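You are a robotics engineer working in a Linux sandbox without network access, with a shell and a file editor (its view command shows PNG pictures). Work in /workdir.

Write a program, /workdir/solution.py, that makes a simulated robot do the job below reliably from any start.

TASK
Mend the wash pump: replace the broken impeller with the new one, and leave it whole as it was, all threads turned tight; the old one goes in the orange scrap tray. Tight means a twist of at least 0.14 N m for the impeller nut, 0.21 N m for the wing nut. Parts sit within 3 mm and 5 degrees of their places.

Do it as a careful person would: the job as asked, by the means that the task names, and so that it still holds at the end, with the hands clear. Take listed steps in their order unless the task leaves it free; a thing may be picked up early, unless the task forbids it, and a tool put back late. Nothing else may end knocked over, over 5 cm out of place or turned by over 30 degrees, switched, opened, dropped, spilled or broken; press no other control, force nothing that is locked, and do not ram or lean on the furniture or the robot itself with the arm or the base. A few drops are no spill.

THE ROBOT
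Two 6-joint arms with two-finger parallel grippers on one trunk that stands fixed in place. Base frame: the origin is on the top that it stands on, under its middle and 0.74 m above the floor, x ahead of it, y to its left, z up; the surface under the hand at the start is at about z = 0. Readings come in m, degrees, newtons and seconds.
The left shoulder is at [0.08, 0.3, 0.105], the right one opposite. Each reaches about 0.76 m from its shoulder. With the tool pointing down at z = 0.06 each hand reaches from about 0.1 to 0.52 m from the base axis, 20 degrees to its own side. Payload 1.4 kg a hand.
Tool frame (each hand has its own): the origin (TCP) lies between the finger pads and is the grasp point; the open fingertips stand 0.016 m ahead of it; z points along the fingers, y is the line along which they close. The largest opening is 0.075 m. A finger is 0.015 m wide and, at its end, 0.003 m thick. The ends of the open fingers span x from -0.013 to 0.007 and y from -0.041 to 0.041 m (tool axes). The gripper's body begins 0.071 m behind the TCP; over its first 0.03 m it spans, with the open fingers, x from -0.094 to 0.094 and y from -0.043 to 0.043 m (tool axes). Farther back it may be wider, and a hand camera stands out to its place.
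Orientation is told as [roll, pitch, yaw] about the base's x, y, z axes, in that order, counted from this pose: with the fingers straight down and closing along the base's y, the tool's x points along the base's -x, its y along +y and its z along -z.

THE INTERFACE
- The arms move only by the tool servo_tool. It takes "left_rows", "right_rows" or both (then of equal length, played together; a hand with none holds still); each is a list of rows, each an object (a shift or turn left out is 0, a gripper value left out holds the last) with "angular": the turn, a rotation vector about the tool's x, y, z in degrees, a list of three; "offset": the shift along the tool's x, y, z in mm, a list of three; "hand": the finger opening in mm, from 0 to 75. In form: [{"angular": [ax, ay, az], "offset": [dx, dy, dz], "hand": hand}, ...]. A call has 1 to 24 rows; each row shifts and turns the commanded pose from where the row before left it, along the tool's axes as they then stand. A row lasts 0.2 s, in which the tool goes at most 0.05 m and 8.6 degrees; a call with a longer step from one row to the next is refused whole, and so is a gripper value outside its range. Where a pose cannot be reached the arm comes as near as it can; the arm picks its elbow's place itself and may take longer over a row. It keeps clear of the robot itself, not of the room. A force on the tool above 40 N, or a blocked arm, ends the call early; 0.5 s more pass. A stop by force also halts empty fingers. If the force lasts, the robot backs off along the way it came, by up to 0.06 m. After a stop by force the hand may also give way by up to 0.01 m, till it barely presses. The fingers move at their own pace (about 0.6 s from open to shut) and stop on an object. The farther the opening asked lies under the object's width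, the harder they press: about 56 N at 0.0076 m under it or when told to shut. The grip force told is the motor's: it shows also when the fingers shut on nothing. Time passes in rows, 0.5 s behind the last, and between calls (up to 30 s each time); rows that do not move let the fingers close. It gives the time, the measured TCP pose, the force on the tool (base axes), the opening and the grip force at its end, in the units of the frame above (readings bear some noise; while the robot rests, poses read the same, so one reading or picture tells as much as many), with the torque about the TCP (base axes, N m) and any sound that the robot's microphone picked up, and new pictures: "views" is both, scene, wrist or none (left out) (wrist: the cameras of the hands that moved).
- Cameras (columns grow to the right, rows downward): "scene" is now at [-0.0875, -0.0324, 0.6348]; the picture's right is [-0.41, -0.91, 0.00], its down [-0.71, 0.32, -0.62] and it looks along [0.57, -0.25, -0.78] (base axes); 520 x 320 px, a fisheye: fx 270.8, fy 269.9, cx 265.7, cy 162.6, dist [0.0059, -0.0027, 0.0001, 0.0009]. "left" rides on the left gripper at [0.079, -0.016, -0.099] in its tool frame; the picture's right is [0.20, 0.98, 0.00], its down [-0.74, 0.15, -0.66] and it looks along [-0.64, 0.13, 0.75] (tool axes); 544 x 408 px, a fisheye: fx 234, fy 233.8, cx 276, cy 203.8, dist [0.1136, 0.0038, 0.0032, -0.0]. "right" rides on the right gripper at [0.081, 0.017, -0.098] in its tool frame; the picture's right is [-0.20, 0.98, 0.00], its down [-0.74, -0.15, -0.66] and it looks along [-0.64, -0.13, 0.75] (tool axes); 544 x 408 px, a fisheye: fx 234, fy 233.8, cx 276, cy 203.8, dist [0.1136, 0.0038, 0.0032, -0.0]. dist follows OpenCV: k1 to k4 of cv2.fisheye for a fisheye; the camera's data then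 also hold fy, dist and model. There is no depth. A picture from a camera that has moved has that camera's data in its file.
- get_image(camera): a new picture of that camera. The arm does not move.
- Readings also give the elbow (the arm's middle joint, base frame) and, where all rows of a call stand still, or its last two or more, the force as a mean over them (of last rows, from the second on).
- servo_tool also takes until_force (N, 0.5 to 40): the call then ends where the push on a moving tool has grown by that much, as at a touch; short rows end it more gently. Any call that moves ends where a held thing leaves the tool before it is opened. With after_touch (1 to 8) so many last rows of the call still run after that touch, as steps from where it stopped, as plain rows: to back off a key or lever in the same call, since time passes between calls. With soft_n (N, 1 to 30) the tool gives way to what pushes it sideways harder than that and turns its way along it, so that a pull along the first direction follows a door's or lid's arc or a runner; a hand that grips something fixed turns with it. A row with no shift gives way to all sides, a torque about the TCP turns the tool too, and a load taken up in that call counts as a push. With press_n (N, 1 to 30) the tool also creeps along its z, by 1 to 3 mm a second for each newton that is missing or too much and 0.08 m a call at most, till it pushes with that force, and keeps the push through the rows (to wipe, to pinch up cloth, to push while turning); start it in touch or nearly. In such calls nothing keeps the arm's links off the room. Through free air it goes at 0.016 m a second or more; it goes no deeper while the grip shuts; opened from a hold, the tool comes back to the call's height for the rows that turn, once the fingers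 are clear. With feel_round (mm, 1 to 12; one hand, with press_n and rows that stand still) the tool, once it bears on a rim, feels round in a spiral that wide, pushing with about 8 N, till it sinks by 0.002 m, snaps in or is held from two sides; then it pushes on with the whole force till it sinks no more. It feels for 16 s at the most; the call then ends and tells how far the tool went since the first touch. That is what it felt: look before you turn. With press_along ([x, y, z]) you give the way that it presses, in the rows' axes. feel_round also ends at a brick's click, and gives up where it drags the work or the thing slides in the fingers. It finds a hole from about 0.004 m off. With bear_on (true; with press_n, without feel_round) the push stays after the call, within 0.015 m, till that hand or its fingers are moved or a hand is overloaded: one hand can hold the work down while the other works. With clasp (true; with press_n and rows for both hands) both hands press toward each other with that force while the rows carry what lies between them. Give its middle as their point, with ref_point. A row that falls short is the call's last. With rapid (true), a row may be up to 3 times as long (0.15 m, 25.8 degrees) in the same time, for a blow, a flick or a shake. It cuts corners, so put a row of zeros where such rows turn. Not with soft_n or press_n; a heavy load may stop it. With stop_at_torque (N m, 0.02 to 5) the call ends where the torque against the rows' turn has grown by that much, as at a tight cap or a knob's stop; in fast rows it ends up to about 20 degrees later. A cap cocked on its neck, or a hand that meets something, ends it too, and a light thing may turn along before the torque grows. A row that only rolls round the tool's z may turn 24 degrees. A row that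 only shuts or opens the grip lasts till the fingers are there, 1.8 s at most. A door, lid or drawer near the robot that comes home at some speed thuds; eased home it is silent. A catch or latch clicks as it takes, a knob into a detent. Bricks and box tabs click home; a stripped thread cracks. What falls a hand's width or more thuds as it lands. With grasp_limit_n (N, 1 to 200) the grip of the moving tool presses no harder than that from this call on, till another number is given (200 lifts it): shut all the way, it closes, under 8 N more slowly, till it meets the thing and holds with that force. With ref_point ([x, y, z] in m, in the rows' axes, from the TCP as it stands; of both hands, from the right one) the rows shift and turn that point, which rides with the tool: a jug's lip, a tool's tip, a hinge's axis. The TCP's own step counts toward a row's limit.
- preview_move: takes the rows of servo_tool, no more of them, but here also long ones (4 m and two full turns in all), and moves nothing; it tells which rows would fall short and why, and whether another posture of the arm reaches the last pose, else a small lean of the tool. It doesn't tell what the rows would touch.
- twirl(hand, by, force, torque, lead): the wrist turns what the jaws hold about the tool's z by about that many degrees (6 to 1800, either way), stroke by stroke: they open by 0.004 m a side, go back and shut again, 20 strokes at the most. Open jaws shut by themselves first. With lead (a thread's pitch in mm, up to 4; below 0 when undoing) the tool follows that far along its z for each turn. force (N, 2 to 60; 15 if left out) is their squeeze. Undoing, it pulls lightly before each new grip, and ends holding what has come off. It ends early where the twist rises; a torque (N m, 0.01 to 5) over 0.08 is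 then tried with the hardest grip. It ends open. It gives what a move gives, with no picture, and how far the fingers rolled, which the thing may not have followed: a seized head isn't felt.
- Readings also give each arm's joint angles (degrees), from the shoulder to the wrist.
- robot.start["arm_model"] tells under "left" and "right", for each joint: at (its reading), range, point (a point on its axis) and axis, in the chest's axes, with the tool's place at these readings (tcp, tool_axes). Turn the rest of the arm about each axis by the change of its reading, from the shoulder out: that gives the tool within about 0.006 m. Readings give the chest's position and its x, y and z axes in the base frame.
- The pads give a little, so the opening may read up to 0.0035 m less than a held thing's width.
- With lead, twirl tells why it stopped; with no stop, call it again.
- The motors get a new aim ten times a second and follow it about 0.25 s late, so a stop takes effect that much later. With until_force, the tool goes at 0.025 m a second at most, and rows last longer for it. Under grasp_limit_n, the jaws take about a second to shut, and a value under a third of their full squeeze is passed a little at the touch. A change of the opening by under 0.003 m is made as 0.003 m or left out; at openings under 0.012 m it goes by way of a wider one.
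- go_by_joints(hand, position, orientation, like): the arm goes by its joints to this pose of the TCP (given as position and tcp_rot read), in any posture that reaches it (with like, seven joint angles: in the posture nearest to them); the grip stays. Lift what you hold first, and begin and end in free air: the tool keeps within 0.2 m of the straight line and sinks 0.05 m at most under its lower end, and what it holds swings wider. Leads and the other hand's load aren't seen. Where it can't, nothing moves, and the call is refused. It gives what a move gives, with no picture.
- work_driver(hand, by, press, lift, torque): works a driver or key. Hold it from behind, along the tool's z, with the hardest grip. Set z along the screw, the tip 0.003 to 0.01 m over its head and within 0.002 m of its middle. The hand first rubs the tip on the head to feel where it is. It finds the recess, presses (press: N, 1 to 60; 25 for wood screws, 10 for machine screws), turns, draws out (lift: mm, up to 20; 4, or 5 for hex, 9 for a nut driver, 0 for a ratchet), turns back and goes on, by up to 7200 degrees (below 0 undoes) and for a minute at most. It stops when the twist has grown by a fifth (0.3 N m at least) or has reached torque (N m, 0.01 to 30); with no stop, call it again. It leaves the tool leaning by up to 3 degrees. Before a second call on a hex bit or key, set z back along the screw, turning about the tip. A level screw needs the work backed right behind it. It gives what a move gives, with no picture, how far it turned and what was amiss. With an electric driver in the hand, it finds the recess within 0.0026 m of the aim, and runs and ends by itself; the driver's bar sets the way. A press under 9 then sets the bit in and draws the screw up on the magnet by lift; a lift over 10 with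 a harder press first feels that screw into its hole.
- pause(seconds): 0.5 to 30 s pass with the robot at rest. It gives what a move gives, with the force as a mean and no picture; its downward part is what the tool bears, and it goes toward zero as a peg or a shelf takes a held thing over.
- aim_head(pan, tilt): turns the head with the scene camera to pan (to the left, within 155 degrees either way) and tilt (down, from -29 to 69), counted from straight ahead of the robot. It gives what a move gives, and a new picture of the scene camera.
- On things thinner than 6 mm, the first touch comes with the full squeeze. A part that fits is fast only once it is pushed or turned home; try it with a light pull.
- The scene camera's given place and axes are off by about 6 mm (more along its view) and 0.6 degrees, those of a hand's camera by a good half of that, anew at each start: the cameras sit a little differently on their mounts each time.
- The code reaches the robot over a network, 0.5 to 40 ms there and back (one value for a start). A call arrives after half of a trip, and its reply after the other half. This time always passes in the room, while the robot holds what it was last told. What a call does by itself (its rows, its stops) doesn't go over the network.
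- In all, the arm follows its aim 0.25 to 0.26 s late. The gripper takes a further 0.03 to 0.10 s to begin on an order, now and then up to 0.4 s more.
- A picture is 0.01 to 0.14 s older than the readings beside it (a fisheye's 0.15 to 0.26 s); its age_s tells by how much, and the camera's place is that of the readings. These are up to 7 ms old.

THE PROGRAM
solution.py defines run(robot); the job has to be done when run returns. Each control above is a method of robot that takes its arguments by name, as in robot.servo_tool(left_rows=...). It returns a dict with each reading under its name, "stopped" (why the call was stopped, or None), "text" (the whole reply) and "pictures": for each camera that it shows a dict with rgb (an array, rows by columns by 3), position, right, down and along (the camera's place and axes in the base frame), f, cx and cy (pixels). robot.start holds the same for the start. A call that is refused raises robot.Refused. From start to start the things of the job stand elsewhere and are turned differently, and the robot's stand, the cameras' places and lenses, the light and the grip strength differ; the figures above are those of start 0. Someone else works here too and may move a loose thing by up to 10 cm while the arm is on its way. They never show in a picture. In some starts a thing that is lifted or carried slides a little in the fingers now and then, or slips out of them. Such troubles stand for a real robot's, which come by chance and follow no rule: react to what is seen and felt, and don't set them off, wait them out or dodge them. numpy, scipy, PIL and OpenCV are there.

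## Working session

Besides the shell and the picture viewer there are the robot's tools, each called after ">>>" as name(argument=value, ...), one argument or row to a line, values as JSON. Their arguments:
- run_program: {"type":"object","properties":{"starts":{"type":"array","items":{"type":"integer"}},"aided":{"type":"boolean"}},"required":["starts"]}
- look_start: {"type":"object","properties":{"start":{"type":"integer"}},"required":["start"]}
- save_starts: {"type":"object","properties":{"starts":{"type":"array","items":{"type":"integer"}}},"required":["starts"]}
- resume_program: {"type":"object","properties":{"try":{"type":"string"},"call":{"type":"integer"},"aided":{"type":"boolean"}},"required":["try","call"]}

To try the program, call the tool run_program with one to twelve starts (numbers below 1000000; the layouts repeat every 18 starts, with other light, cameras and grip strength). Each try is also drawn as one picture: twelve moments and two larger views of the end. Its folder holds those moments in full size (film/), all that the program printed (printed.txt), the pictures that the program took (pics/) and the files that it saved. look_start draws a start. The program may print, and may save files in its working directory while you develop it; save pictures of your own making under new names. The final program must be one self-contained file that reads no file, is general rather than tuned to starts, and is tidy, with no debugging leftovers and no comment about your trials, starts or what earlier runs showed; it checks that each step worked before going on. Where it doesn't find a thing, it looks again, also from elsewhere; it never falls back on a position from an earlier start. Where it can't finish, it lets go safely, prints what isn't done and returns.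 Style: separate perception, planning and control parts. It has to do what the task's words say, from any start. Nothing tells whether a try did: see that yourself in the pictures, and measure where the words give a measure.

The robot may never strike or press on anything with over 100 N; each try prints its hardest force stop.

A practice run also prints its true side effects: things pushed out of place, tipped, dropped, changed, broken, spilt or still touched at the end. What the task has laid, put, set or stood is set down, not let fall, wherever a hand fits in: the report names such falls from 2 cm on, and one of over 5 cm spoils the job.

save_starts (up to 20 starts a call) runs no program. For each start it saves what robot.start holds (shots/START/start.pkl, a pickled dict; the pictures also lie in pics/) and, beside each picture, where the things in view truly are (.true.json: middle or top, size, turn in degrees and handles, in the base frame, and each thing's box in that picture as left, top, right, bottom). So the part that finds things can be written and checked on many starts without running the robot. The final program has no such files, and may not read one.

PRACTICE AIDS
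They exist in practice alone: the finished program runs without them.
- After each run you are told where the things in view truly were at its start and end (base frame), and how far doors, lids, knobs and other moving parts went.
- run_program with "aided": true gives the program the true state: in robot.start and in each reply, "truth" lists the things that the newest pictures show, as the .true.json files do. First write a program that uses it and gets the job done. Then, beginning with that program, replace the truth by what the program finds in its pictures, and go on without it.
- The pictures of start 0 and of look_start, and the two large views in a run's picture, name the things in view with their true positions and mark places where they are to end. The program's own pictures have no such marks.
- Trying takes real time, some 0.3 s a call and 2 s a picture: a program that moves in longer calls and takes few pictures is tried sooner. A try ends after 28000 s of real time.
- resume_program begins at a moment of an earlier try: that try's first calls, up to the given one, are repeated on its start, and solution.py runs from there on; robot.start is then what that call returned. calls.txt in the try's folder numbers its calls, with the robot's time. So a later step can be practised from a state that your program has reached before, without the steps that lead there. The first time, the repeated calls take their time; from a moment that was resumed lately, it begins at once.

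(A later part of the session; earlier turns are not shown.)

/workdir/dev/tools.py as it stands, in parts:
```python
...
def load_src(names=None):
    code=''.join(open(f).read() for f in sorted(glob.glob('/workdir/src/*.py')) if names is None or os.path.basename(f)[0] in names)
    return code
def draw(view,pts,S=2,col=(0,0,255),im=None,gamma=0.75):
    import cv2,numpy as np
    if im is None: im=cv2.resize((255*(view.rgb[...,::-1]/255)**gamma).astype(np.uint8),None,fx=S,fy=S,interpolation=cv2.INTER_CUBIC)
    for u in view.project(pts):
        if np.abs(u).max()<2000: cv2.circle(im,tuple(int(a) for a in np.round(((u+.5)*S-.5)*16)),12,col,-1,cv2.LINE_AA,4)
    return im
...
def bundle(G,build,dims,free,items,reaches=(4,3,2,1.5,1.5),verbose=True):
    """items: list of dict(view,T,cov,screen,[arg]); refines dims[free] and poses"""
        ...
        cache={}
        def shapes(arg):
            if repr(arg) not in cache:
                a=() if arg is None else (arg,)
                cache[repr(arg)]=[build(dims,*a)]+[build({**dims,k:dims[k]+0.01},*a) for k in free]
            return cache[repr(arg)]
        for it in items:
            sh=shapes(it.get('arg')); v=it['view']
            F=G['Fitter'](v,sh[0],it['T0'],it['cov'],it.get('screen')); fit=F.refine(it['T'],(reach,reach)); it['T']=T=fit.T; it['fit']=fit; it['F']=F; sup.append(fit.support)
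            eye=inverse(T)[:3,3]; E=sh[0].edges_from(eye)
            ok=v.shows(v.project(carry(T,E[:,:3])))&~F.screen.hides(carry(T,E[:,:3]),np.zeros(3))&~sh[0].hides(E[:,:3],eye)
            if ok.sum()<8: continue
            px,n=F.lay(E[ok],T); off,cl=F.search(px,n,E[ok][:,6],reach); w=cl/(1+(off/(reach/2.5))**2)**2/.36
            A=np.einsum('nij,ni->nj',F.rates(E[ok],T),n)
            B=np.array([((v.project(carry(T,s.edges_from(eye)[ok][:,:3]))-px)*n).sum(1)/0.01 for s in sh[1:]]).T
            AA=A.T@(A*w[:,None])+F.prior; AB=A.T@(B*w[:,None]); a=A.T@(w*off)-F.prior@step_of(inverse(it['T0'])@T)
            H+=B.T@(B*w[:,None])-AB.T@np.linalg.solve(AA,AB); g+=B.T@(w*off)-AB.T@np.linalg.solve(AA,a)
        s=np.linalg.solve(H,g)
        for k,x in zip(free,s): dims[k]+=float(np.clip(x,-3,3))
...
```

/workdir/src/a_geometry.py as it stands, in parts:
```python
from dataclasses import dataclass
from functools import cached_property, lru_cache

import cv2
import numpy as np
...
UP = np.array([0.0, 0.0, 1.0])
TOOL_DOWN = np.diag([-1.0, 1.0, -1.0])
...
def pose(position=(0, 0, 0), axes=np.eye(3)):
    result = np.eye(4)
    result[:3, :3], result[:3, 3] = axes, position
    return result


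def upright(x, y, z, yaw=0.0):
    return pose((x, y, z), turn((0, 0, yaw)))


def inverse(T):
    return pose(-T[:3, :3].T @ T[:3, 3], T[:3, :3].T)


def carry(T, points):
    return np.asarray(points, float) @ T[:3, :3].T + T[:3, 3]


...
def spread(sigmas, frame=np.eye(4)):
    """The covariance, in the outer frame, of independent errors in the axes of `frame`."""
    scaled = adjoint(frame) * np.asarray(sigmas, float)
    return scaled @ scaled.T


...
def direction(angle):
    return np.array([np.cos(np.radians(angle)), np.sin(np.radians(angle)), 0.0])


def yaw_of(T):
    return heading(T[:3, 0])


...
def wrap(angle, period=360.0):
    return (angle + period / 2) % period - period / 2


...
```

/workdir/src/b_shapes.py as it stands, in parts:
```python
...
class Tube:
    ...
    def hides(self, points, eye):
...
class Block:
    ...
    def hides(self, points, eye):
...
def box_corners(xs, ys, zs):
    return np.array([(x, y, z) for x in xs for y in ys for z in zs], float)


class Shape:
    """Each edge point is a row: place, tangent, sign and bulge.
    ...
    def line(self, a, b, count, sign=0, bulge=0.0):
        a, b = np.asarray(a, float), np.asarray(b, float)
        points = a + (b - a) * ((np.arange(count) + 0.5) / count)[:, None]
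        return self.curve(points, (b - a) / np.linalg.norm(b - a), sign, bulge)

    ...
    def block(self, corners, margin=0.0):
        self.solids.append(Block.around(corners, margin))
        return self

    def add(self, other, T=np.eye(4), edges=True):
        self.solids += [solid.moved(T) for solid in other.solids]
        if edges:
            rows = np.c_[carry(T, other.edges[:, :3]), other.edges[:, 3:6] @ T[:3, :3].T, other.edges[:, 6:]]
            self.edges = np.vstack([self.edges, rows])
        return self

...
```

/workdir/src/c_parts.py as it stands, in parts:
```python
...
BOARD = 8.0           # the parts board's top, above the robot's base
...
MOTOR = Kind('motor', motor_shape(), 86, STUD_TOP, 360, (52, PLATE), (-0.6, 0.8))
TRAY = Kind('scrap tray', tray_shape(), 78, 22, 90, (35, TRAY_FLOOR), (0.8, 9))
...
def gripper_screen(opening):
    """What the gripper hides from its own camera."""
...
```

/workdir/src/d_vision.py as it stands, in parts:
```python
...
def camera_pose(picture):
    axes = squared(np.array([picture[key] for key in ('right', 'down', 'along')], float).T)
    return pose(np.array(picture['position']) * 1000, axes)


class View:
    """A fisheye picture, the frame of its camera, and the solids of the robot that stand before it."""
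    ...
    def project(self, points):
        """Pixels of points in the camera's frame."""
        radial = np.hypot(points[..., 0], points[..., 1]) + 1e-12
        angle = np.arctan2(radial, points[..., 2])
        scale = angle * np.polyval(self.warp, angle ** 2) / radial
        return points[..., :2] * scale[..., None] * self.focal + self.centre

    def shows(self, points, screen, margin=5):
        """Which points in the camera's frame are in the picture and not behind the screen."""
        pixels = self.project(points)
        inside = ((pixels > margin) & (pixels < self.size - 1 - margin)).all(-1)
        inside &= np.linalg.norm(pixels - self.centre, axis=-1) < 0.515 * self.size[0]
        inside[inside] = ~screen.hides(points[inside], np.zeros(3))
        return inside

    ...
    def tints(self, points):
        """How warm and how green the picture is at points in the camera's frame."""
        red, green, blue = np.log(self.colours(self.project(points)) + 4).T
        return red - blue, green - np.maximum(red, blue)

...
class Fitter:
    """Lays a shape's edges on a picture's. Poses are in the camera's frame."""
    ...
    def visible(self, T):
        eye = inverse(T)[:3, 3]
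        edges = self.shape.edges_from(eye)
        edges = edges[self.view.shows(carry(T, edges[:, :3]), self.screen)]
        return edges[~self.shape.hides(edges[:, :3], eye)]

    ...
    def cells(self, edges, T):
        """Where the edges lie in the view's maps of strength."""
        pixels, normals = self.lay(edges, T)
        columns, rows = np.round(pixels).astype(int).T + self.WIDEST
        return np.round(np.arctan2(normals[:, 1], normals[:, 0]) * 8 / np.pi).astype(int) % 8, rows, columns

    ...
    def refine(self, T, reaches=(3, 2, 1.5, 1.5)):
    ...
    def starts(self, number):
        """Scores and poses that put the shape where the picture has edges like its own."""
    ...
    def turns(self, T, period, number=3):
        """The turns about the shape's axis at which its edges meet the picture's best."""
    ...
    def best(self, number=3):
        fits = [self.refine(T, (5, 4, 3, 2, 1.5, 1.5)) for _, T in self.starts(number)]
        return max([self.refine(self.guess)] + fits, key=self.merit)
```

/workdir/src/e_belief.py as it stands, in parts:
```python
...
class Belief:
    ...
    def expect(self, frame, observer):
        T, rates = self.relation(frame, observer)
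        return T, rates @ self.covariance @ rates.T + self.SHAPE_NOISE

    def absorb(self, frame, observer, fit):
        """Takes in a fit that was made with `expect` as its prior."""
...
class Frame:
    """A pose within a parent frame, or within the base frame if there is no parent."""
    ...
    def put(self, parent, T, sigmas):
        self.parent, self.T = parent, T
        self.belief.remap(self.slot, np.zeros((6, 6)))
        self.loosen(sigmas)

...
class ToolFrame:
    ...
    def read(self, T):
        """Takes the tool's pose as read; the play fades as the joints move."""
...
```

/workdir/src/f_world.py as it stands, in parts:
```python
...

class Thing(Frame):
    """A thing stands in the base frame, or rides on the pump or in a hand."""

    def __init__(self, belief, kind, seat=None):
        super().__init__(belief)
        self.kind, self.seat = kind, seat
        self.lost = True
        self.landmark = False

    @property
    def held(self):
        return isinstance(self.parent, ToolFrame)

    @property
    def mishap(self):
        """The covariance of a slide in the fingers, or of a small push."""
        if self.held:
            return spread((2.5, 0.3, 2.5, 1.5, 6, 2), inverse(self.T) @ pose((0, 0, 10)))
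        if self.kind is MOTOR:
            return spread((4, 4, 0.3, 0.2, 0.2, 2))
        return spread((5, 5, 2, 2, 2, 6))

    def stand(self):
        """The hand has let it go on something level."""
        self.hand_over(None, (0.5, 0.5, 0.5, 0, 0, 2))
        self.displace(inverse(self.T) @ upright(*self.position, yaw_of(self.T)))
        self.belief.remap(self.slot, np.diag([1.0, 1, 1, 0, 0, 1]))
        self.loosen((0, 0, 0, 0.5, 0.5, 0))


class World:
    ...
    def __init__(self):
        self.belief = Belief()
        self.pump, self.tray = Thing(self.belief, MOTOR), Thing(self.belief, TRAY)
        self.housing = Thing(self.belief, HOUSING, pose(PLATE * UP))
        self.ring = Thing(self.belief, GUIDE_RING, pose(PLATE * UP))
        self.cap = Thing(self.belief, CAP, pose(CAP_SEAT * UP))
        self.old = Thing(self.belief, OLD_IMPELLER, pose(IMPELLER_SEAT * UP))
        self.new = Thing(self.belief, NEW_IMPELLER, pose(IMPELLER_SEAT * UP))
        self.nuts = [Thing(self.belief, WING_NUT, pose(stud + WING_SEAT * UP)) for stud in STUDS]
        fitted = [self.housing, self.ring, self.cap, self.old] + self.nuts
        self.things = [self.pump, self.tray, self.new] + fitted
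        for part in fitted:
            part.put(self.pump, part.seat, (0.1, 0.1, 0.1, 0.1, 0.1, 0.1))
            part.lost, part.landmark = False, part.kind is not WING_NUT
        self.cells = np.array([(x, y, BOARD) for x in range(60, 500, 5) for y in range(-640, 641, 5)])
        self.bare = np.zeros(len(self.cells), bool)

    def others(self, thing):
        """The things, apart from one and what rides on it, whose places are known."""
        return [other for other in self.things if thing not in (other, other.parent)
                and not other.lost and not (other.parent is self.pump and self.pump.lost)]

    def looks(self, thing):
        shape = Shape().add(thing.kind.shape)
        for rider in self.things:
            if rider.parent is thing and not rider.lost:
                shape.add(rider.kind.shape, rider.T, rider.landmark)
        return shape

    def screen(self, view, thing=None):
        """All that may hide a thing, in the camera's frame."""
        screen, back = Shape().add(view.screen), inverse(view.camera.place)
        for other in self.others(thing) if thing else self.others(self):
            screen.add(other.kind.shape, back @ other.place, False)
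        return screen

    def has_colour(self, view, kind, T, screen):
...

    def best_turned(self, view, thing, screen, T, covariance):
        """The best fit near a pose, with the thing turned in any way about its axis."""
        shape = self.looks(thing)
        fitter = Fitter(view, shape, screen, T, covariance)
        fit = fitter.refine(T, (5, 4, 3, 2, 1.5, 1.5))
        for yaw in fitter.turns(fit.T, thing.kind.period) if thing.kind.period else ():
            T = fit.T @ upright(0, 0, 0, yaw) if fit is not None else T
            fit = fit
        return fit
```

```bash
cd /workdir; python3 - <<'E'
p='/workdir/src/f_world.py'; s=open(p).read()
s=s[:s.index('    def best_turned')]+'''    def fit_freely(self, view, thing, screen, T):
        """The best fit near a pose, with the thing turned in any way about its axis."""
        shape, covariance = self.looks(thing), spread((5, 5, 4, *thing.rocking, 6))
        fitter = Fitter(view, shape, screen, T, covariance)
        fit = fitter.refine(T, (5, 4, 3, 2, 1.5, 1.5))
        if not thing.kind.period:
            return fit
        guesses = [fit.T @ upright(0, 0, 0, yaw) for yaw in fitter.turns(fit.T, thing.kind.period)]
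        fits = [Fitter(view, shape, screen, guess, covariance).refine(guess) for guess in guesses]
        return max([fit] + fits, key=lambda each: each.support)

    def leads(self, view, thing, screen, centre, reach, floor):
        """Poses on a level near a point where the picture has edges like the thing's, the likeliest first."""
        shape, back, tile = self.looks(thing), inverse(view.camera.place), spread((9, 9, 0.5, 0.3, 0.3, 0.3))
        offsets = 45.0 * np.arange(-int(reach / 45), int(reach / 45) + 1)
        spots = [centre[:2] + (x, y) for x in offsets for y in offsets if np.hypot(x, y) <= reach + 20]
        leads = [lead for x, y in spots if NEAR_LIMIT < x < FAR_LIMIT
                 for yaw in (range(0, 90, 10) if thing.kind is TRAY else (0,))
                 for lead in Fitter(view, shape, screen, back @ upright(x, y, floor, yaw), tile).starts(2)]
        taken = [other.position for other in self.others(thing) if other not in (self.pump, self.tray)]
        for _, T in sorted(leads, key=lambda lead: -lead[0]):
            position = carry(view.camera.place, T[:3, 3])
            if all(np.linalg.norm(position - other) > 8 for other in taken):
                taken.append(position)
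                if self.has_colour(view, thing.kind, T, screen):
                    yield T

    def search(self, view, thing, centre, reach, floor=BOARD):
        """Looks for a thing that stands on a level anywhere near a point; tells whether it is there."""
        screen = self.screen(view, thing)
        fits = [self.fit_freely(view, thing, screen, T)
                for T in islice(self.leads(view, thing, screen, centre, reach, floor), 5)]
        fits = [fit for fit in fits if fit.support > self.SURER and fit.count > 0.35 * len(thing.kind.shape.edges)
                and self.has_colour(view, thing.kind, fit.T, screen)]
        if not fits:
            return False
        T = max(fits, key=lambda fit: fit.support).T
        place = view.camera.place @ T
        thing.put(None, upright(*place[:2, 3], floor, yaw_of(place)), (30, 30, thing.rocking[0] / 2, *thing.rocking, 10))
        thing.lost = False
        fitter = Fitter(view, self.looks(thing), screen, *self.belief.expect(thing, view.camera))
        self.belief.absorb(thing, view.camera, fitter.refine(T))
        return True

    def map_board(self, view, within=None):
        """Notes which cells of the board the picture shows bare."""
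        chosen = np.nonzero(np.ones(len(self.cells)) if within is None else within)[0]
        points = carry(inverse(view.camera.place), self.cells[chosen])
        seen = view.shows(points, self.screen(view))
        if seen.any():
            warmth, greenness = view.tints(points[seen])
            self.bare[chosen[seen]] = (greenness > self.GREEN) & (warmth > -0.5)


'''
s=s.replace('''    def stand(self):''','''    @property
    def rocking(self):
        """How far from upright it may stand, about its x and y."""
        return {MOTOR: (0.2, 0.2), TRAY: (1, 1)}.get(self.kind, (4, 4))

    def stand(self):''')
s=s.replace('''        return [other for other in self.things if thing not in (other, other.parent)
                and not other.lost and not (other.parent is self.pump and self.pump.lost)]''','''        return [other for other in self.things if other is not thing and not other.lost
                and not (other.parent is self.pump and (thing is self.pump or self.pump.lost))]''')
s=s.replace("def others(self, thing):","def others(self, thing=None):").replace("self.others(thing) if thing else self.others(self)","self.others(thing)")
s=s.replace("for x in range(60, 500, 5) for y","for x in range(NEAR_LIMIT, FAR_LIMIT, 5) for y")
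s=s.replace('''class Thing(Frame):''','''NEAR_LIMIT, FAR_LIMIT = 80, 490      # the work is done between these distances ahead of the robot


class Thing(Frame):''')
open(p,'w').write(s)
p='/workdir/src/a_geometry.py'; s=open(p).read()
s=s.replace("lru_cache\n","lru_cache\nfrom itertools import islice\n",1)
open(p,'w').write(s)
E
cat > dev/test_find.py <<'E'
import sys,time; sys.path.insert(0,'/workdir/dev')
from tools import *
exec(load_src('abcdef'))
np.set_printoptions(precision=2,suppress=True,linewidth=200)
def test(p,truth,label):
    W=World(); neck=Frame(W.belief,None,camera_pose(p)); cam=Frame(W.belief,neck,np.eye(4),(5,5,9,.6,.6,.6)); v=View(p,cam,Shape()); out=label
    ff=W.fit_freely
    for th,name in ((W.pump,'wash pump motor'),(W.tray,'orange scrap tray'),(W.new,'new impeller')):
        sup=[]
        def spy(*a):
            f=ff(*a); sup.append(f.support); return f
        W.fit_freely=spy
        t0=time.time(); ok=W.search(v,th,np.array([270,0,0.]),620); tr=[t for t in truth if t['name']==name]
        out+=f' | {name[-6:]} {int(ok)} {np.sort(sup)[::-1][:3]} {time.time()-t0:.1f}s'
        if ok and tr: out+=f" e{(th.position[:2]-np.array(tr[0]['centre'][:2])*1000).round()} y{wrap(yaw_of(th.place)-tr[0]['yaw']-90,th.kind.period or 1):.0f}"
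    print(out); W.map_board(v); return W,v
ims=[]
for n in (1,3,6,12,14,15):
    L=pickle.load(open(f'/workdir/runs/010_start{n}/log.pkl','rb')); truth=json.load(open(f'/workdir/shots/{n}/pics/000_scene.true.json'))['things']
    W,v=test(L[1]['r']['pictures']['scene'],truth,f'r{n}'); im=None
    im=draw(v,carry(inverse(v.camera.place),W.cells[W.bare][::3]),1.5,(255,255,0))
    for th in (W.pump,W.tray,W.new):
        if not th.lost: T=inverse(v.camera.place)@th.place; im=draw(v,carry(T,W.looks(th).edges[::2,:3]),1.5,im=im)
    ims.append(im)
tile(ims,2,'v/a.png')
for n in range(18):
    s=pickle.load(open(f'/workdir/shots/{n}/start.pkl','rb')); test(s['pictures']['scene'],json.load(open(f'/workdir/shots/{n}/pics/000_scene.true.json'))['things'],f's{n}')
E
OMP_NUM_THREADS=1 python3 dev/test_find.py
```

```text
r1 |  motor 1 [0.61 0.61 0.33] 4.4s e[ 2. -0.] y-0 | p tray 1 [0.75 0.57 0.48] 7.5s e[4. 1.] y-1 | peller 1 [0.99 0.83 0.54] 0.7s e[ 3. -2.] y-0
r3 |  motor 1 [0.66 0.66 0.66] 4.7s e[-5.  5.] y0 | p tray 1 [0.63 0.59 0.59] 8.1s e[-5.  7.] y1 | peller 1 [0.98 0.95 0.79] 0.8s e[-4.  5.] y0
r6 |  motor 1 [0.61 0.33 0.31] 4.4s e[-6.  2.] y0 | p tray 1 [0.59 0.51 0.5 ] 7.5s e[-4.  1.] y-0 | peller 1 [0.97 0.82 0.64] 0.8s e[-4.  0.] y-0
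r12 |  motor 1 [0.61 0.61 0.6 ] 4.4s e[8. 1.] y-0 | p tray 0 [0.6  0.59 0.55] 7.8s | peller 1 [0.82 0.82 0.61] 0.8s e[9. 2.] y0
r14 |  motor 1 [0.63 0.63 0.29] 4.3s e[-7. -3.] y0 | p tray 0 [0.68 0.57 0.55] 7.8s | peller 1 [0.95 0.68 0.29] 0.8s e[-6. -3.] y0
r15 |  motor 1 [0.62 0.62 0.62] 4.4s e[ 3. -3.] y0 | p tray 1 [0.66 0.57 0.56] 7.5s e[ 51. 247.] y-7 | peller 1 [0.98 0.77 0.77] 0.7s e[ 5. -3.] y-0
s0 |  motor 1 [0.63 0.32 0.32] 4.2s e[-1.  0.] y0 | p tray 0 [0.69 0.69 0.62] 7.6s | peller 1 [0.79 0.79 0.  ] 0.8s e[ 0. -0.] y0
s1 |  motor 1 [0.63 0.63 0.32] 4.7s e[ 2. -1.] y0 | p tray 1 [0.58 0.55 0.55] 8.2s e[ 2. -1.] y-1 | peller 1 [0.96 0.81 0.49] 0.7s e[ 5. -2.] y0
s2 |  motor 1 [0.66 0.66 0.6 ] 3.8s e[-3. -8.] y-0 | p tray 1 [0.56 0.51 0.51] 7.6s e[-4. -9.] y0 | peller 1 [0.99 0.8  0.52] 0.8s e[ -2. -10.] y0
s3 |  motor 1 [0.63 0.63 0.34] 4.2s e[-5.  5.] y0 | p tray 1 [0.62 0.61 0.61] 7.4s e[-5.  6.] y0 | peller 1 [0.98 0.82 0.66] 0.8s e[-4.  4.] y0
s4 |  motor 1 [0.63 0.28 0.27] 4.2s e[-3.  1.] y0 | p tray 0 [0.64 0.63 0.56] 7.5s | peller 1 [0.97 0.74 0.12] 0.7s e[-1.  1.] y0
s5 |  motor 1 [0.65 0.65 0.65] 4.1s e[ 9. -1.] y0 | p tray 1 [0.53 0.52 0.52] 7.7s e[12. -0.] y1 | peller 1 [0.98 0.74 0.36] 0.9s e[11. -2.] y-0
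s6 |  motor 1 [0.61 0.61 0.61] 4.3s e[-6.  3.] y1 | p tray 1 [0.67 0.61 0.51] 7.6s e[-3.  4.] y-1 | peller 1 [0.81 0.32 0.  ] 0.8s e[-4.  1.] y0
s7 |  motor 1 [0.63 0.63 0.39] 4.3s e[3. 5.] y-0 | p tray 1 [0.51 0.5  0.5 ] 7.4s e[3. 5.] y-0 | peller 1 [0.99 0.84 0.  ] 0.8s e[4. 4.] y0
s8 |  motor 1 [0.64 0.64 0.64] 4.5s e[ 1. -3.] y-0 | p tray 1 [0.51 0.51 0.48] 7.8s e[-1. -1.] y0 | peller 1 [0.99 0.86 0.86] 0.8s e[-1. -3.] y0
s9 |  motor 1 [0.63 0.63 0.63] 4.1s e[-1. -5.] y-1 | p tray 1 [0.8  0.54 0.53] 6.9s e[-6. -3.] y-3 | peller 1 [0.81 0.   0.  ] 0.6s e[-3. -5.] y-0
s10 |  motor 1 [0.63 0.63 0.63] 4.1s e[9. 9.] y1 | p tray 0 [0.45 0.43 0.41] 7.1s | peller 1 [0.99 0.82 0.82] 0.7s e[12.  9.] y0
s11 |  motor 1 [0.62 0.62 0.34] 4.0s e[-4.  1.] y-0 | p tray 0 [0.79 0.65 0.56] 7.2s | peller 1 [0.97 0.94 0.84] 0.7s e[-3.  2.] y-0
s12 |  motor 1 [0.64 0.64 0.37] 4.0s e[ 9. -2.] y0 | p tray 0 [0.71 0.64 0.62] 7.0s | peller 1 [0.96 0.84 0.  ] 0.7s e[10. -1.] y0
s13 |  motor 1 [0.66 0.66 0.  ] 2.7s e[-1. -6.] y1 | p tray 0 [0.61 0.57 0.  ] 6.7s | peller 1 [1.   0.84 0.  ] 0.6s e[-0. -7.] y0
s14 |  motor 1 [0.62 0.62 0.33] 3.9s e[-4. -3.] y1 | p tray 0 [0.62 0.61 0.59] 7.3s | peller 1 [0.99 0.72 0.26] 0.7s e[-2. -2.] y0
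s15 |  motor 1 [0.64 0.64 0.64] 3.8s e[ 3. -7.] y0 | p tray 1 [0.52 0.52 0.51] 7.3s e[ 4. -6.] y-1 | peller 1 [0.99 0.77 0.  ] 0.7s e[ 5. -8.] y-0
s16 |  motor 1 [0.63 0.63 0.63] 4.0s e[-5.  0.] y0 | p tray 0 [0.78 0.69 0.59] 7.2s | peller 1 [0.98 0.98 0.8 ] 0.7s e[-3.  1.] y0
s17 |  motor 1 [0.63 0.63 0.33] 3.4s e[-6.  2.] y1 | p tray 0 [0.62 0.48 0.48] 6.6s | peller 1 [0.85 0.   0.  ] 0.7s e[-4.  3.] y0
```

View /workdir/v/a.png

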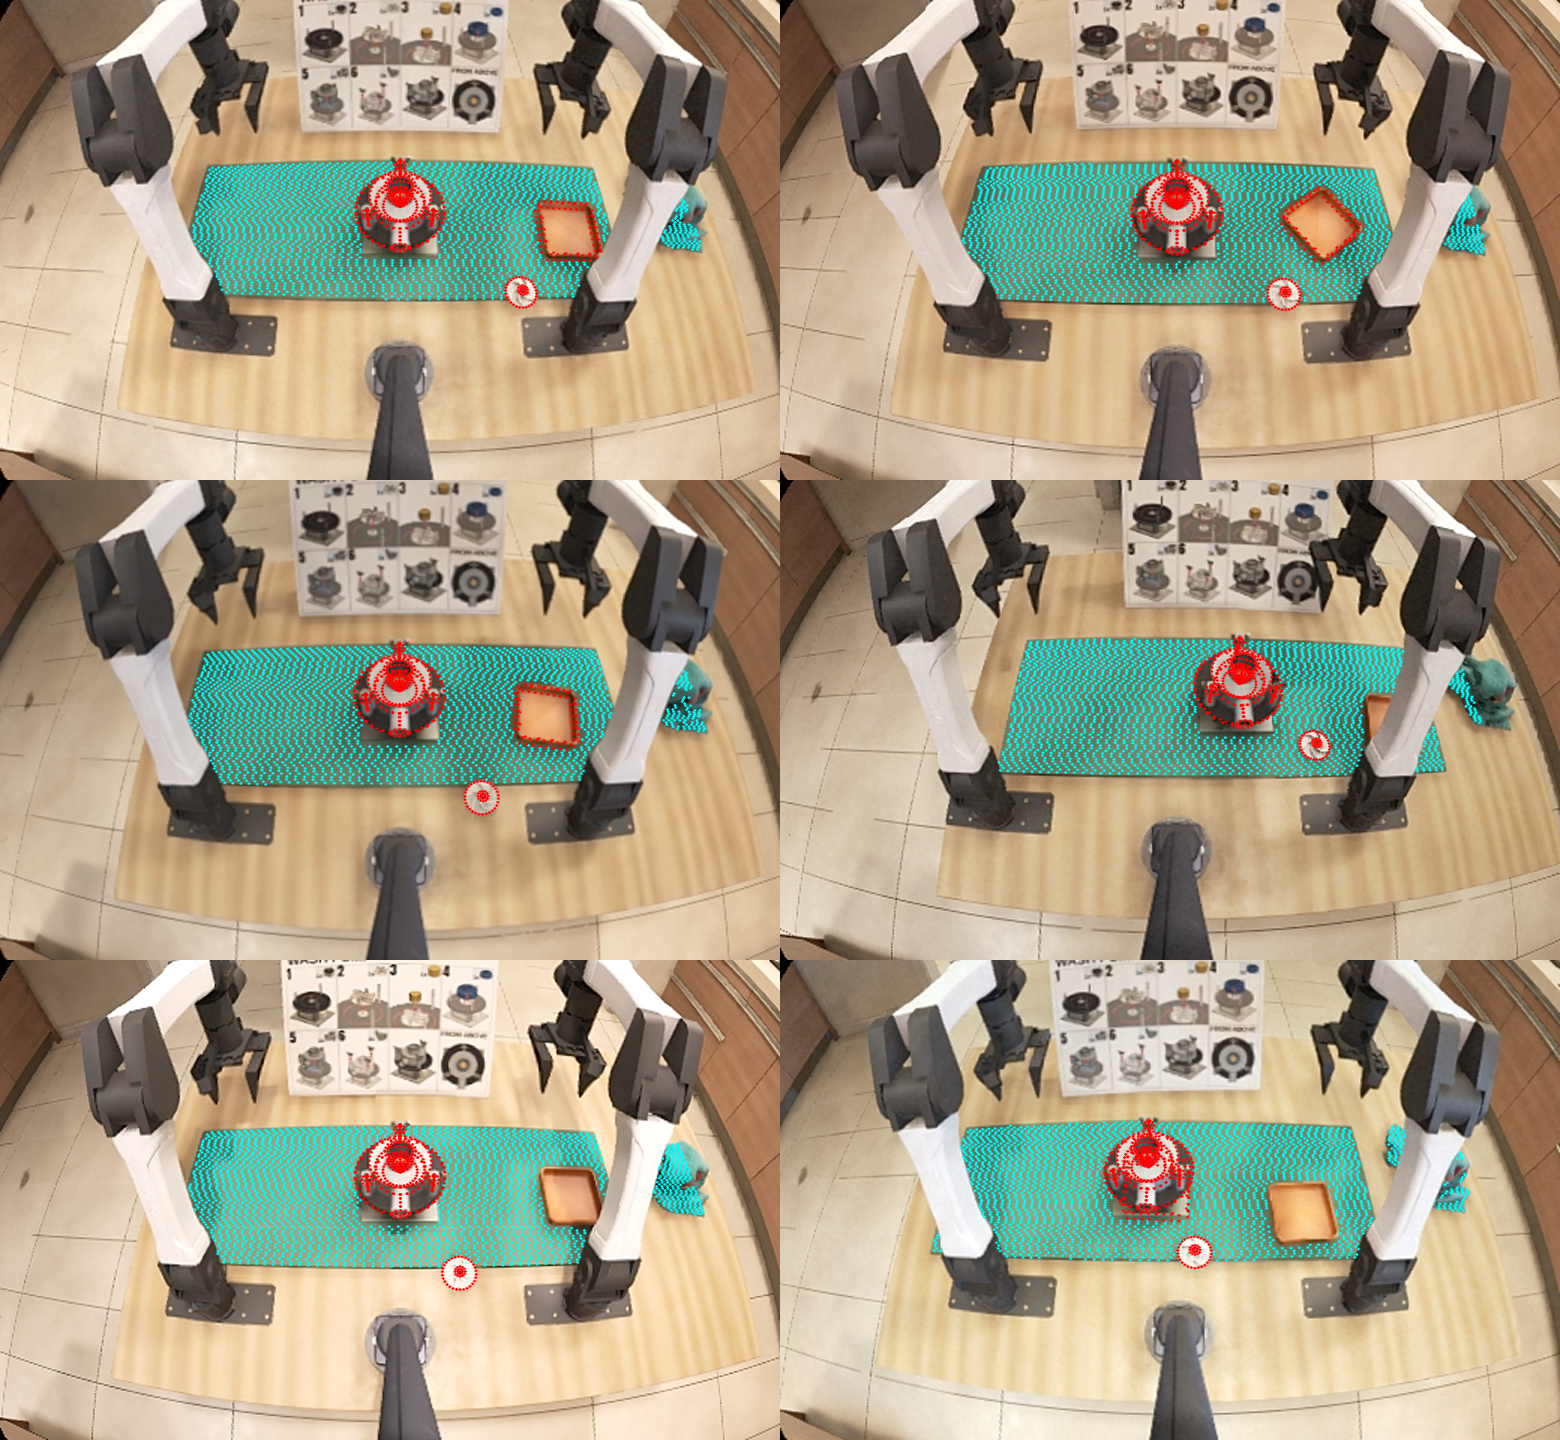

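```bash
cd /workdir; cat > /tmp/t.py <<'E'
import sys; sys.path.insert(0,'/workdir/dev')
from tools import *
exec(load_src('abcdef'))
np.set_printoptions(precision=2,suppress=True,linewidth=200)
def tray(d):
    shape=Shape().block(box_corners((-53,53),(-53,53),(0,3)))
    wall=Shape().line((d['a'],-44,d['az']),(d['a'],44,d['az']),16).line((d['b'],-44,d['bz']),(d['b'],44,d['bz']),16)
    wall.line((d['c'],-44,d['cz']),(d['c'],44,d['cz']),8).block(box_corners((52.5,54),(-52,52),(2,20.3)))
    for yaw in (0,90,180,270): shape.add(wall,upright(0,0,0,yaw))
    return shape
d=dict(a=55,az=21,b=54.5,bz=1,c=52,cz=21); items=[]
L=pickle.load(open('runs/009_start5/log.pkl','rb'))
for n in (351,355,358,360,374,376,378,380,383,386):
    if not L[n]['r'].get('pictures'): continue
    p=L[n]['r']['pictures']['right']; v=View(p,None,None); C=camera_pose(p); r=L[n]['r']
    Tt=pose(np.array(r['right_position'])*1000,Rotation.from_euler('xyz',r['right_tcp_rot'],degrees=True).as_matrix()@TOOL_DOWN)
    sc=Shape().add(gripper_screen(int(r['right_opening']*1000)),inverse(C)@Tt); cov=spread((5,5,3,2,2,2))
    f=Fitter(v,tray(d),sc,inverse(C)@upright(250,-260,8),cov).best(6); items.append(dict(view=v,T=f.T,cov=cov,screen=sc)); print(n,f.support,f.count)
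bundle(globals(),tray,d,['az','b','bz','c','cz'],items,reaches=(3,2,1.5,1.5))
tile([draw(it['view'],carry(it['T'],it['F'].visible(it['T'])[:,:3]),1) for it in items],3,'v/a.png')
for n in range(18):
    s=pickle.load(open(f'/workdir/shots/{n}/start.pkl','rb')); p=s['pictures']['scene']; v=View(p,None,None); B=inverse(camera_pose(p)); tr={t['name']:t for t in json.load(open(f'/workdir/shots/{n}/pics/000_scene.true.json'))['things']}
    out=f'{n}'
    for name,r,z in (('orange scrap tray',35,12),('orange scrap tray',48,20),('new impeller',15,12),('pump housing',35,110)):
        if name not in tr: continue
        c=np.array(tr[name]['centre'])*[1000,1000,0]; w,g=v.tints(carry(B,[c+r*direction(a)+z*UP for a in range(0,360,15)])); out+=f' | {np.percentile(w,[25,50,75])} g{np.median(g):.2f}'
    w,g=v.tints(carry(B,[(x,y,0) for x in (100,450) for y in range(-150,150,20)])); out+=f' | table {np.percentile(w,[25,50,75])}'
    w,g=v.tints(carry(B,[(x,y,8) for x in (150,390) for y in range(-200,200,20)])); out+=f' | board {np.median(w):.2f} {np.percentile(g,[20,50])}'
    print(out)
E
python3 - <<'E'
p='/workdir/dev/tools.py'; s=open(p).read()
s=s.replace("F=G['Fitter'](v,sh[0],it['T0'],it['cov'],it.get('screen'))","F=G['Fitter'](v,sh[0],it.get('screen') or G['Shape'](),it['T0'],it['cov'])")
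s=s.replace("ok=v.shows(v.project(carry(T,E[:,:3])))&~F.screen.hides(carry(T,E[:,:3]),np.zeros(3))&","ok=v.shows(carry(T,E[:,:3]),F.screen)&")
open(p,'w').write(s)
E
python3 /tmp/t.py
```

```text
Traceback (most recent call last):
  File "/tmp/t.py", line 16, in <module>
    Tt=pose(np.array(r['right_position'])*1000,Rotation.from_euler('xyz',r['right_tcp_rot'],degrees=True).as_matrix()@TOOL_DOWN)
                     ~^^^^^^^^^^^^^^^^^^
KeyError: 'right_position'
```

View /workdir/v/a.png

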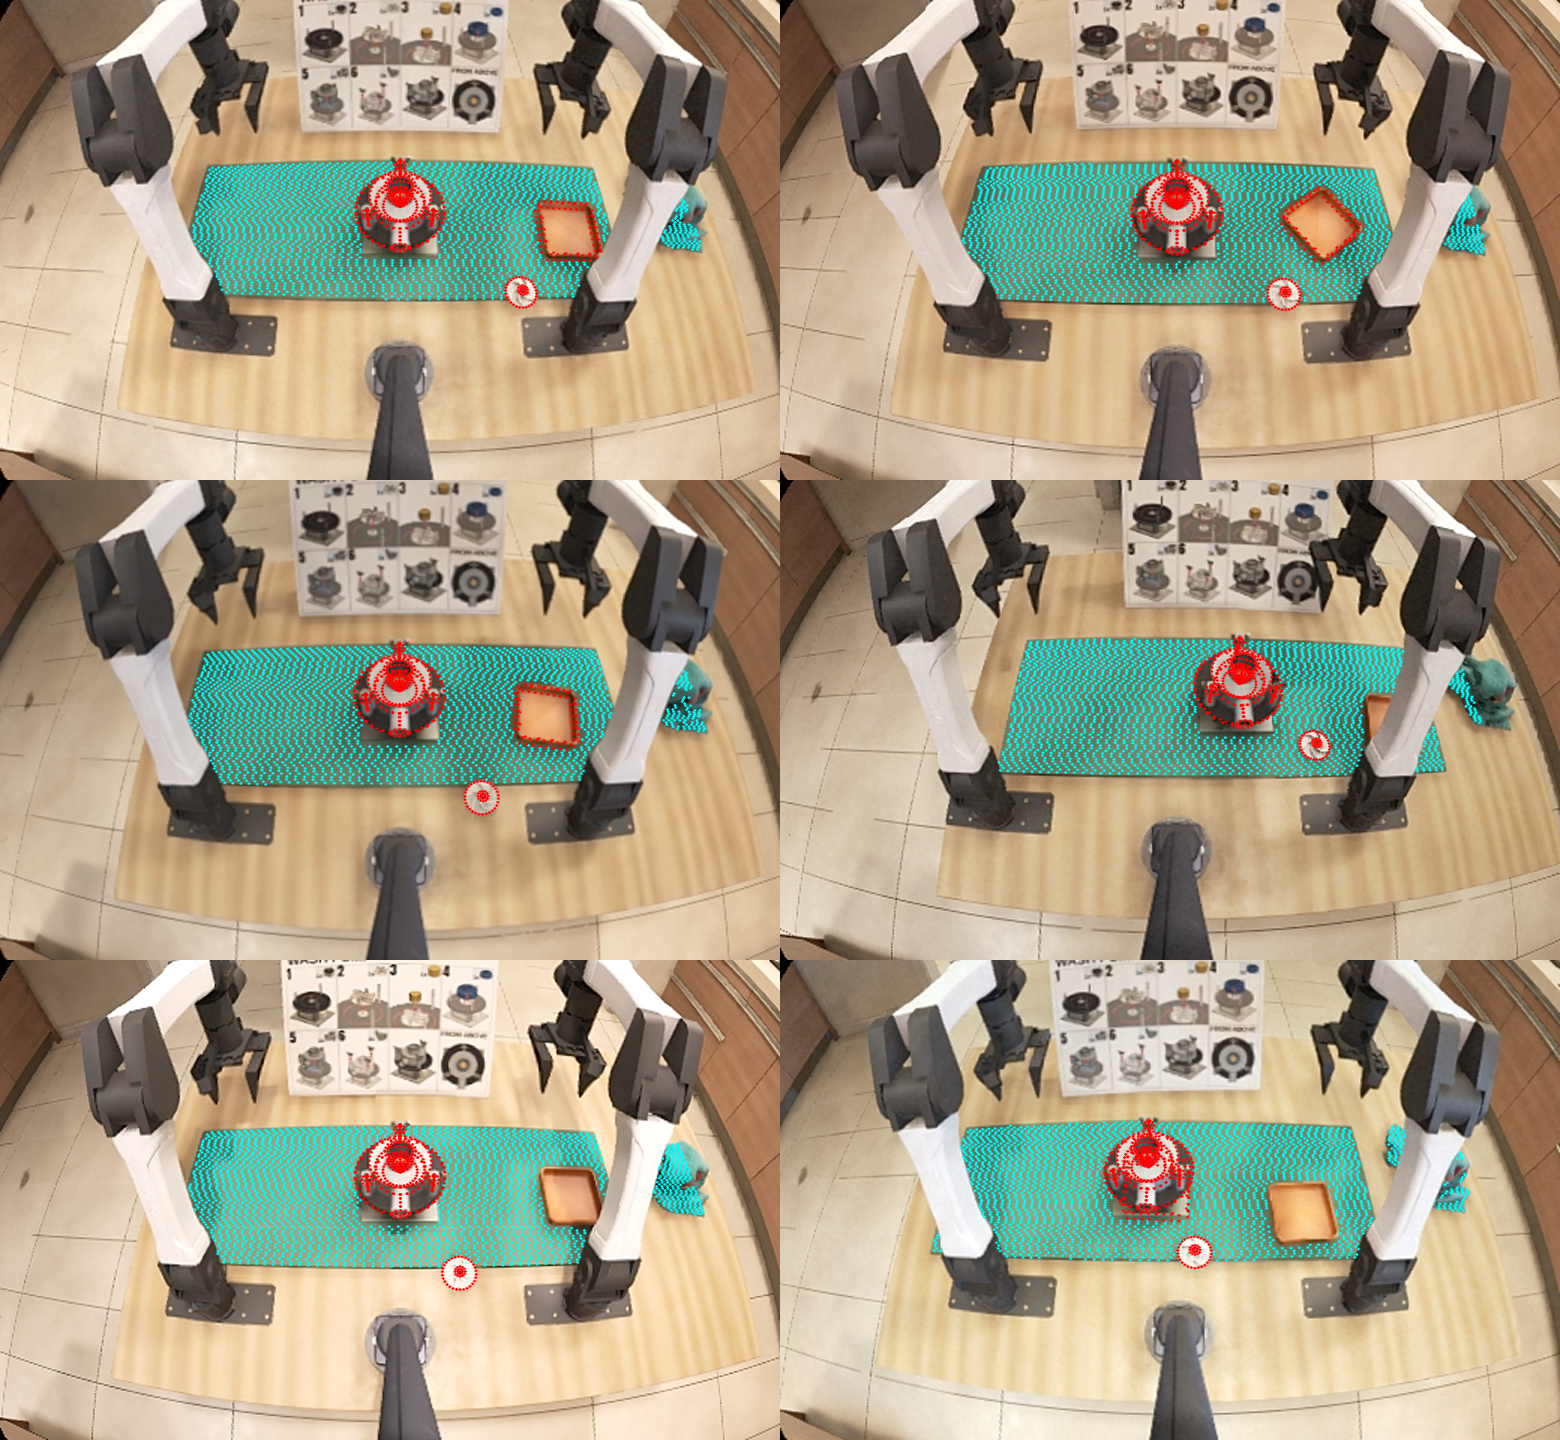

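```bash
cd /workdir; sed -i "s/C=camera_pose(p); r=L\[n\]\['r'\]/C=camera_pose(p); r=L[n-1]['r']/" /tmp/t.py; python3 /tmp/t.py
```

```text
358 0.7563272439942608 87
360 0.6977211763051266 97
374 0.8629477545215892 89
376 0.6670253507826223 85
378 0.8359388177386219 76
380 0.8222028761435461 33
383 0.6786871358121275 39
386 0.8409329773594145 55
0.783 {'az': 20.71, 'b': 54.33, 'bz': 0.38, 'c': 52.22, 'cz': 20.93}
0.818 {'az': 20.78, 'b': 54.32, 'bz': 0.5, 'c': 52.28, 'cz': 20.97}
0.826 {'az': 20.84, 'b': 54.36, 'bz': 0.74, 'c': 52.31, 'cz': 20.98}
0.824 {'az': 20.83, 'b': 54.41, 'bz': 0.97, 'c': 52.33, 'cz': 20.93}
sd {'az': 1.14, 'b': 0.18, 'bz': 1.34, 'c': 0.07, 'cz': 1.15}
0 | [0.16 0.22 0.93] g-0.16 | [0.1  0.21 1.02] g-0.15 | [0.18 0.22 0.24] g-0.12 | [0.14 0.15 0.17] g-0.09 | table [0.61 0.65 0.7 ] | board 0.07 [0.2  0.22]
1 | [0.81 0.83 0.87] g-0.42 | [0.92 1.05 1.18] g-0.52 | [0.13 0.18 0.18] g-0.08 | [0.12 0.14 0.15] g-0.07 | table [0.51 0.57 0.64] | board 0.10 [0.2  0.21]
2 | [0.91 0.93 0.94] g-0.47 | [0.94 0.99 1.19] g-0.53 | [0.2  0.23 0.25] g-0.10 | [0.13 0.13 0.14] g-0.07 | table [0.58 0.6  0.68] | board 0.09 [0.21 0.22]
3 | [0.92 0.95 1.01] g-0.44 | [1.02 1.11 1.38] g-0.61 | [0.18 0.21 0.23] g-0.10 | [0.14 0.16 0.18] g-0.09 | table [0.55 0.61 0.67] | board 0.15 [0.17 0.18]
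4 | [0.53 0.56 0.64] g-0.25 | [0.68 0.77 0.95] g-0.34 | [0.07 0.08 0.1 ] g-0.04 | [0.06 0.07 0.07] g-0.03 | table [0.37 0.4  0.47] | board 0.06 [0.19 0.22]
5 | [0.8  0.89 0.95] g-0.38 | [0.83 0.91 1.18] g-0.41 | [0.19 0.23 0.26] g-0.09 | [0.09 0.15 0.16] g-0.07 | table [0.48 0.52 0.57] | board 0.13 [0.19 0.19]
6 | [0.88 0.93 0.95] g-0.42 | [0.96 1.01 1.12] g-0.52 | [0.17 0.2  0.21] g-0.09 | [0.13 0.14 0.15] g-0.06 | table [0.55 0.62 0.68] | board 0.08 [0.23 0.24]
7 | [0.9  0.91 0.93] g-0.49 | [0.96 1.08 1.51] g-0.57 | [0.17 0.21 0.22] g-0.09 | [0.14 0.16 0.18] g-0.08 | table [0.58 0.64 0.7 ] | board 0.13 [0.19 0.2 ]
8 | [0.81 0.83 0.86] g-0.43 | [0.92 0.98 1.12] g-0.51 | [0.12 0.15 0.16] g-0.10 | [0.08 0.09 0.1 ] g-0.08 | table [0.44 0.49 0.54] | board 0.03 [0.2  0.21]
9 | [0.8  0.83 0.86] g-0.36 | [0.91 0.97 1.19] g-0.47 | [0.2  0.22 0.24] g-0.10 | [0.14 0.16 0.16] g-0.08 | table [0.46 0.52 0.56] | board 0.17 [0.15 0.16]
10 | [0.98 1.03 1.13] g-0.56 | [0.52 0.99 1.03] g-0.50 | [0.09 0.11 0.16] g-0.03 | [-0.    0.05  0.09] g-0.04 | table [0.55 0.59 0.64] | board -0.01 [0.25 0.26]
11 | [0.73 0.76 0.81] g-0.36 | [0.83 0.99 1.25] g-0.53 | [0.11 0.13 0.14] g-0.06 | [0.03 0.04 0.04] g-0.03 | table [0.5  0.53 0.59] | board -0.03 [0.23 0.24]
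12 | [0.11 0.18 0.22] g-0.10 | [0.1  0.17 0.35] g-0.09 | [0.14 0.14 0.15] g-0.05 | [0.11 0.13 0.16] g-0.07 | table [0.53 0.59 0.64] | board 0.06 [0.23 0.24]
13 | [0.72 1.03 1.09] g-0.56 | [0.19 1.12 1.28] g-0.59 | [0.14 0.19 0.22] g-0.08 | [0.13 0.15 0.15] g-0.07 | table [0.55 0.61 0.66] | board 0.07 [0.22 0.23]
14 | [0.75 0.78 0.83] g-0.39 | [0.88 0.9  1.42] g-0.46 | [0.09 0.11 0.12] g-0.06 | [0.1 0.1 0.1] g-0.06 | table [0.35 0.46 0.52] | board 0.09 [0.18 0.19]
15 | [0.81 0.85 0.99] g-0.32 | [0.96 1.05 1.17] g-0.44 | [0.06 0.09 0.11] g-0.03 | [0.06 0.08 0.09] g-0.02 | table [0.41 0.46 0.51] | board 0.07 [0.2  0.25]
16 | [0.62 0.67 0.7 ] g-0.30 | [0.71 0.83 1.31] g-0.40 | [0.19 0.21 0.22] g-0.10 | [0.1  0.1  0.11] g-0.06 | table [0.46 0.49 0.55] | board 0.09 [0.19 0.2 ]
17 | [1.01 1.05 1.09] g-0.56 | [1.06 1.11 1.52] g-0.61 | [0.16 0.23 0.24] g-0.09 | [0.11 0.12 0.13] g-0.04 | table [0.51 0.61 0.66] | board 0.08 [0.23 0.24]
```

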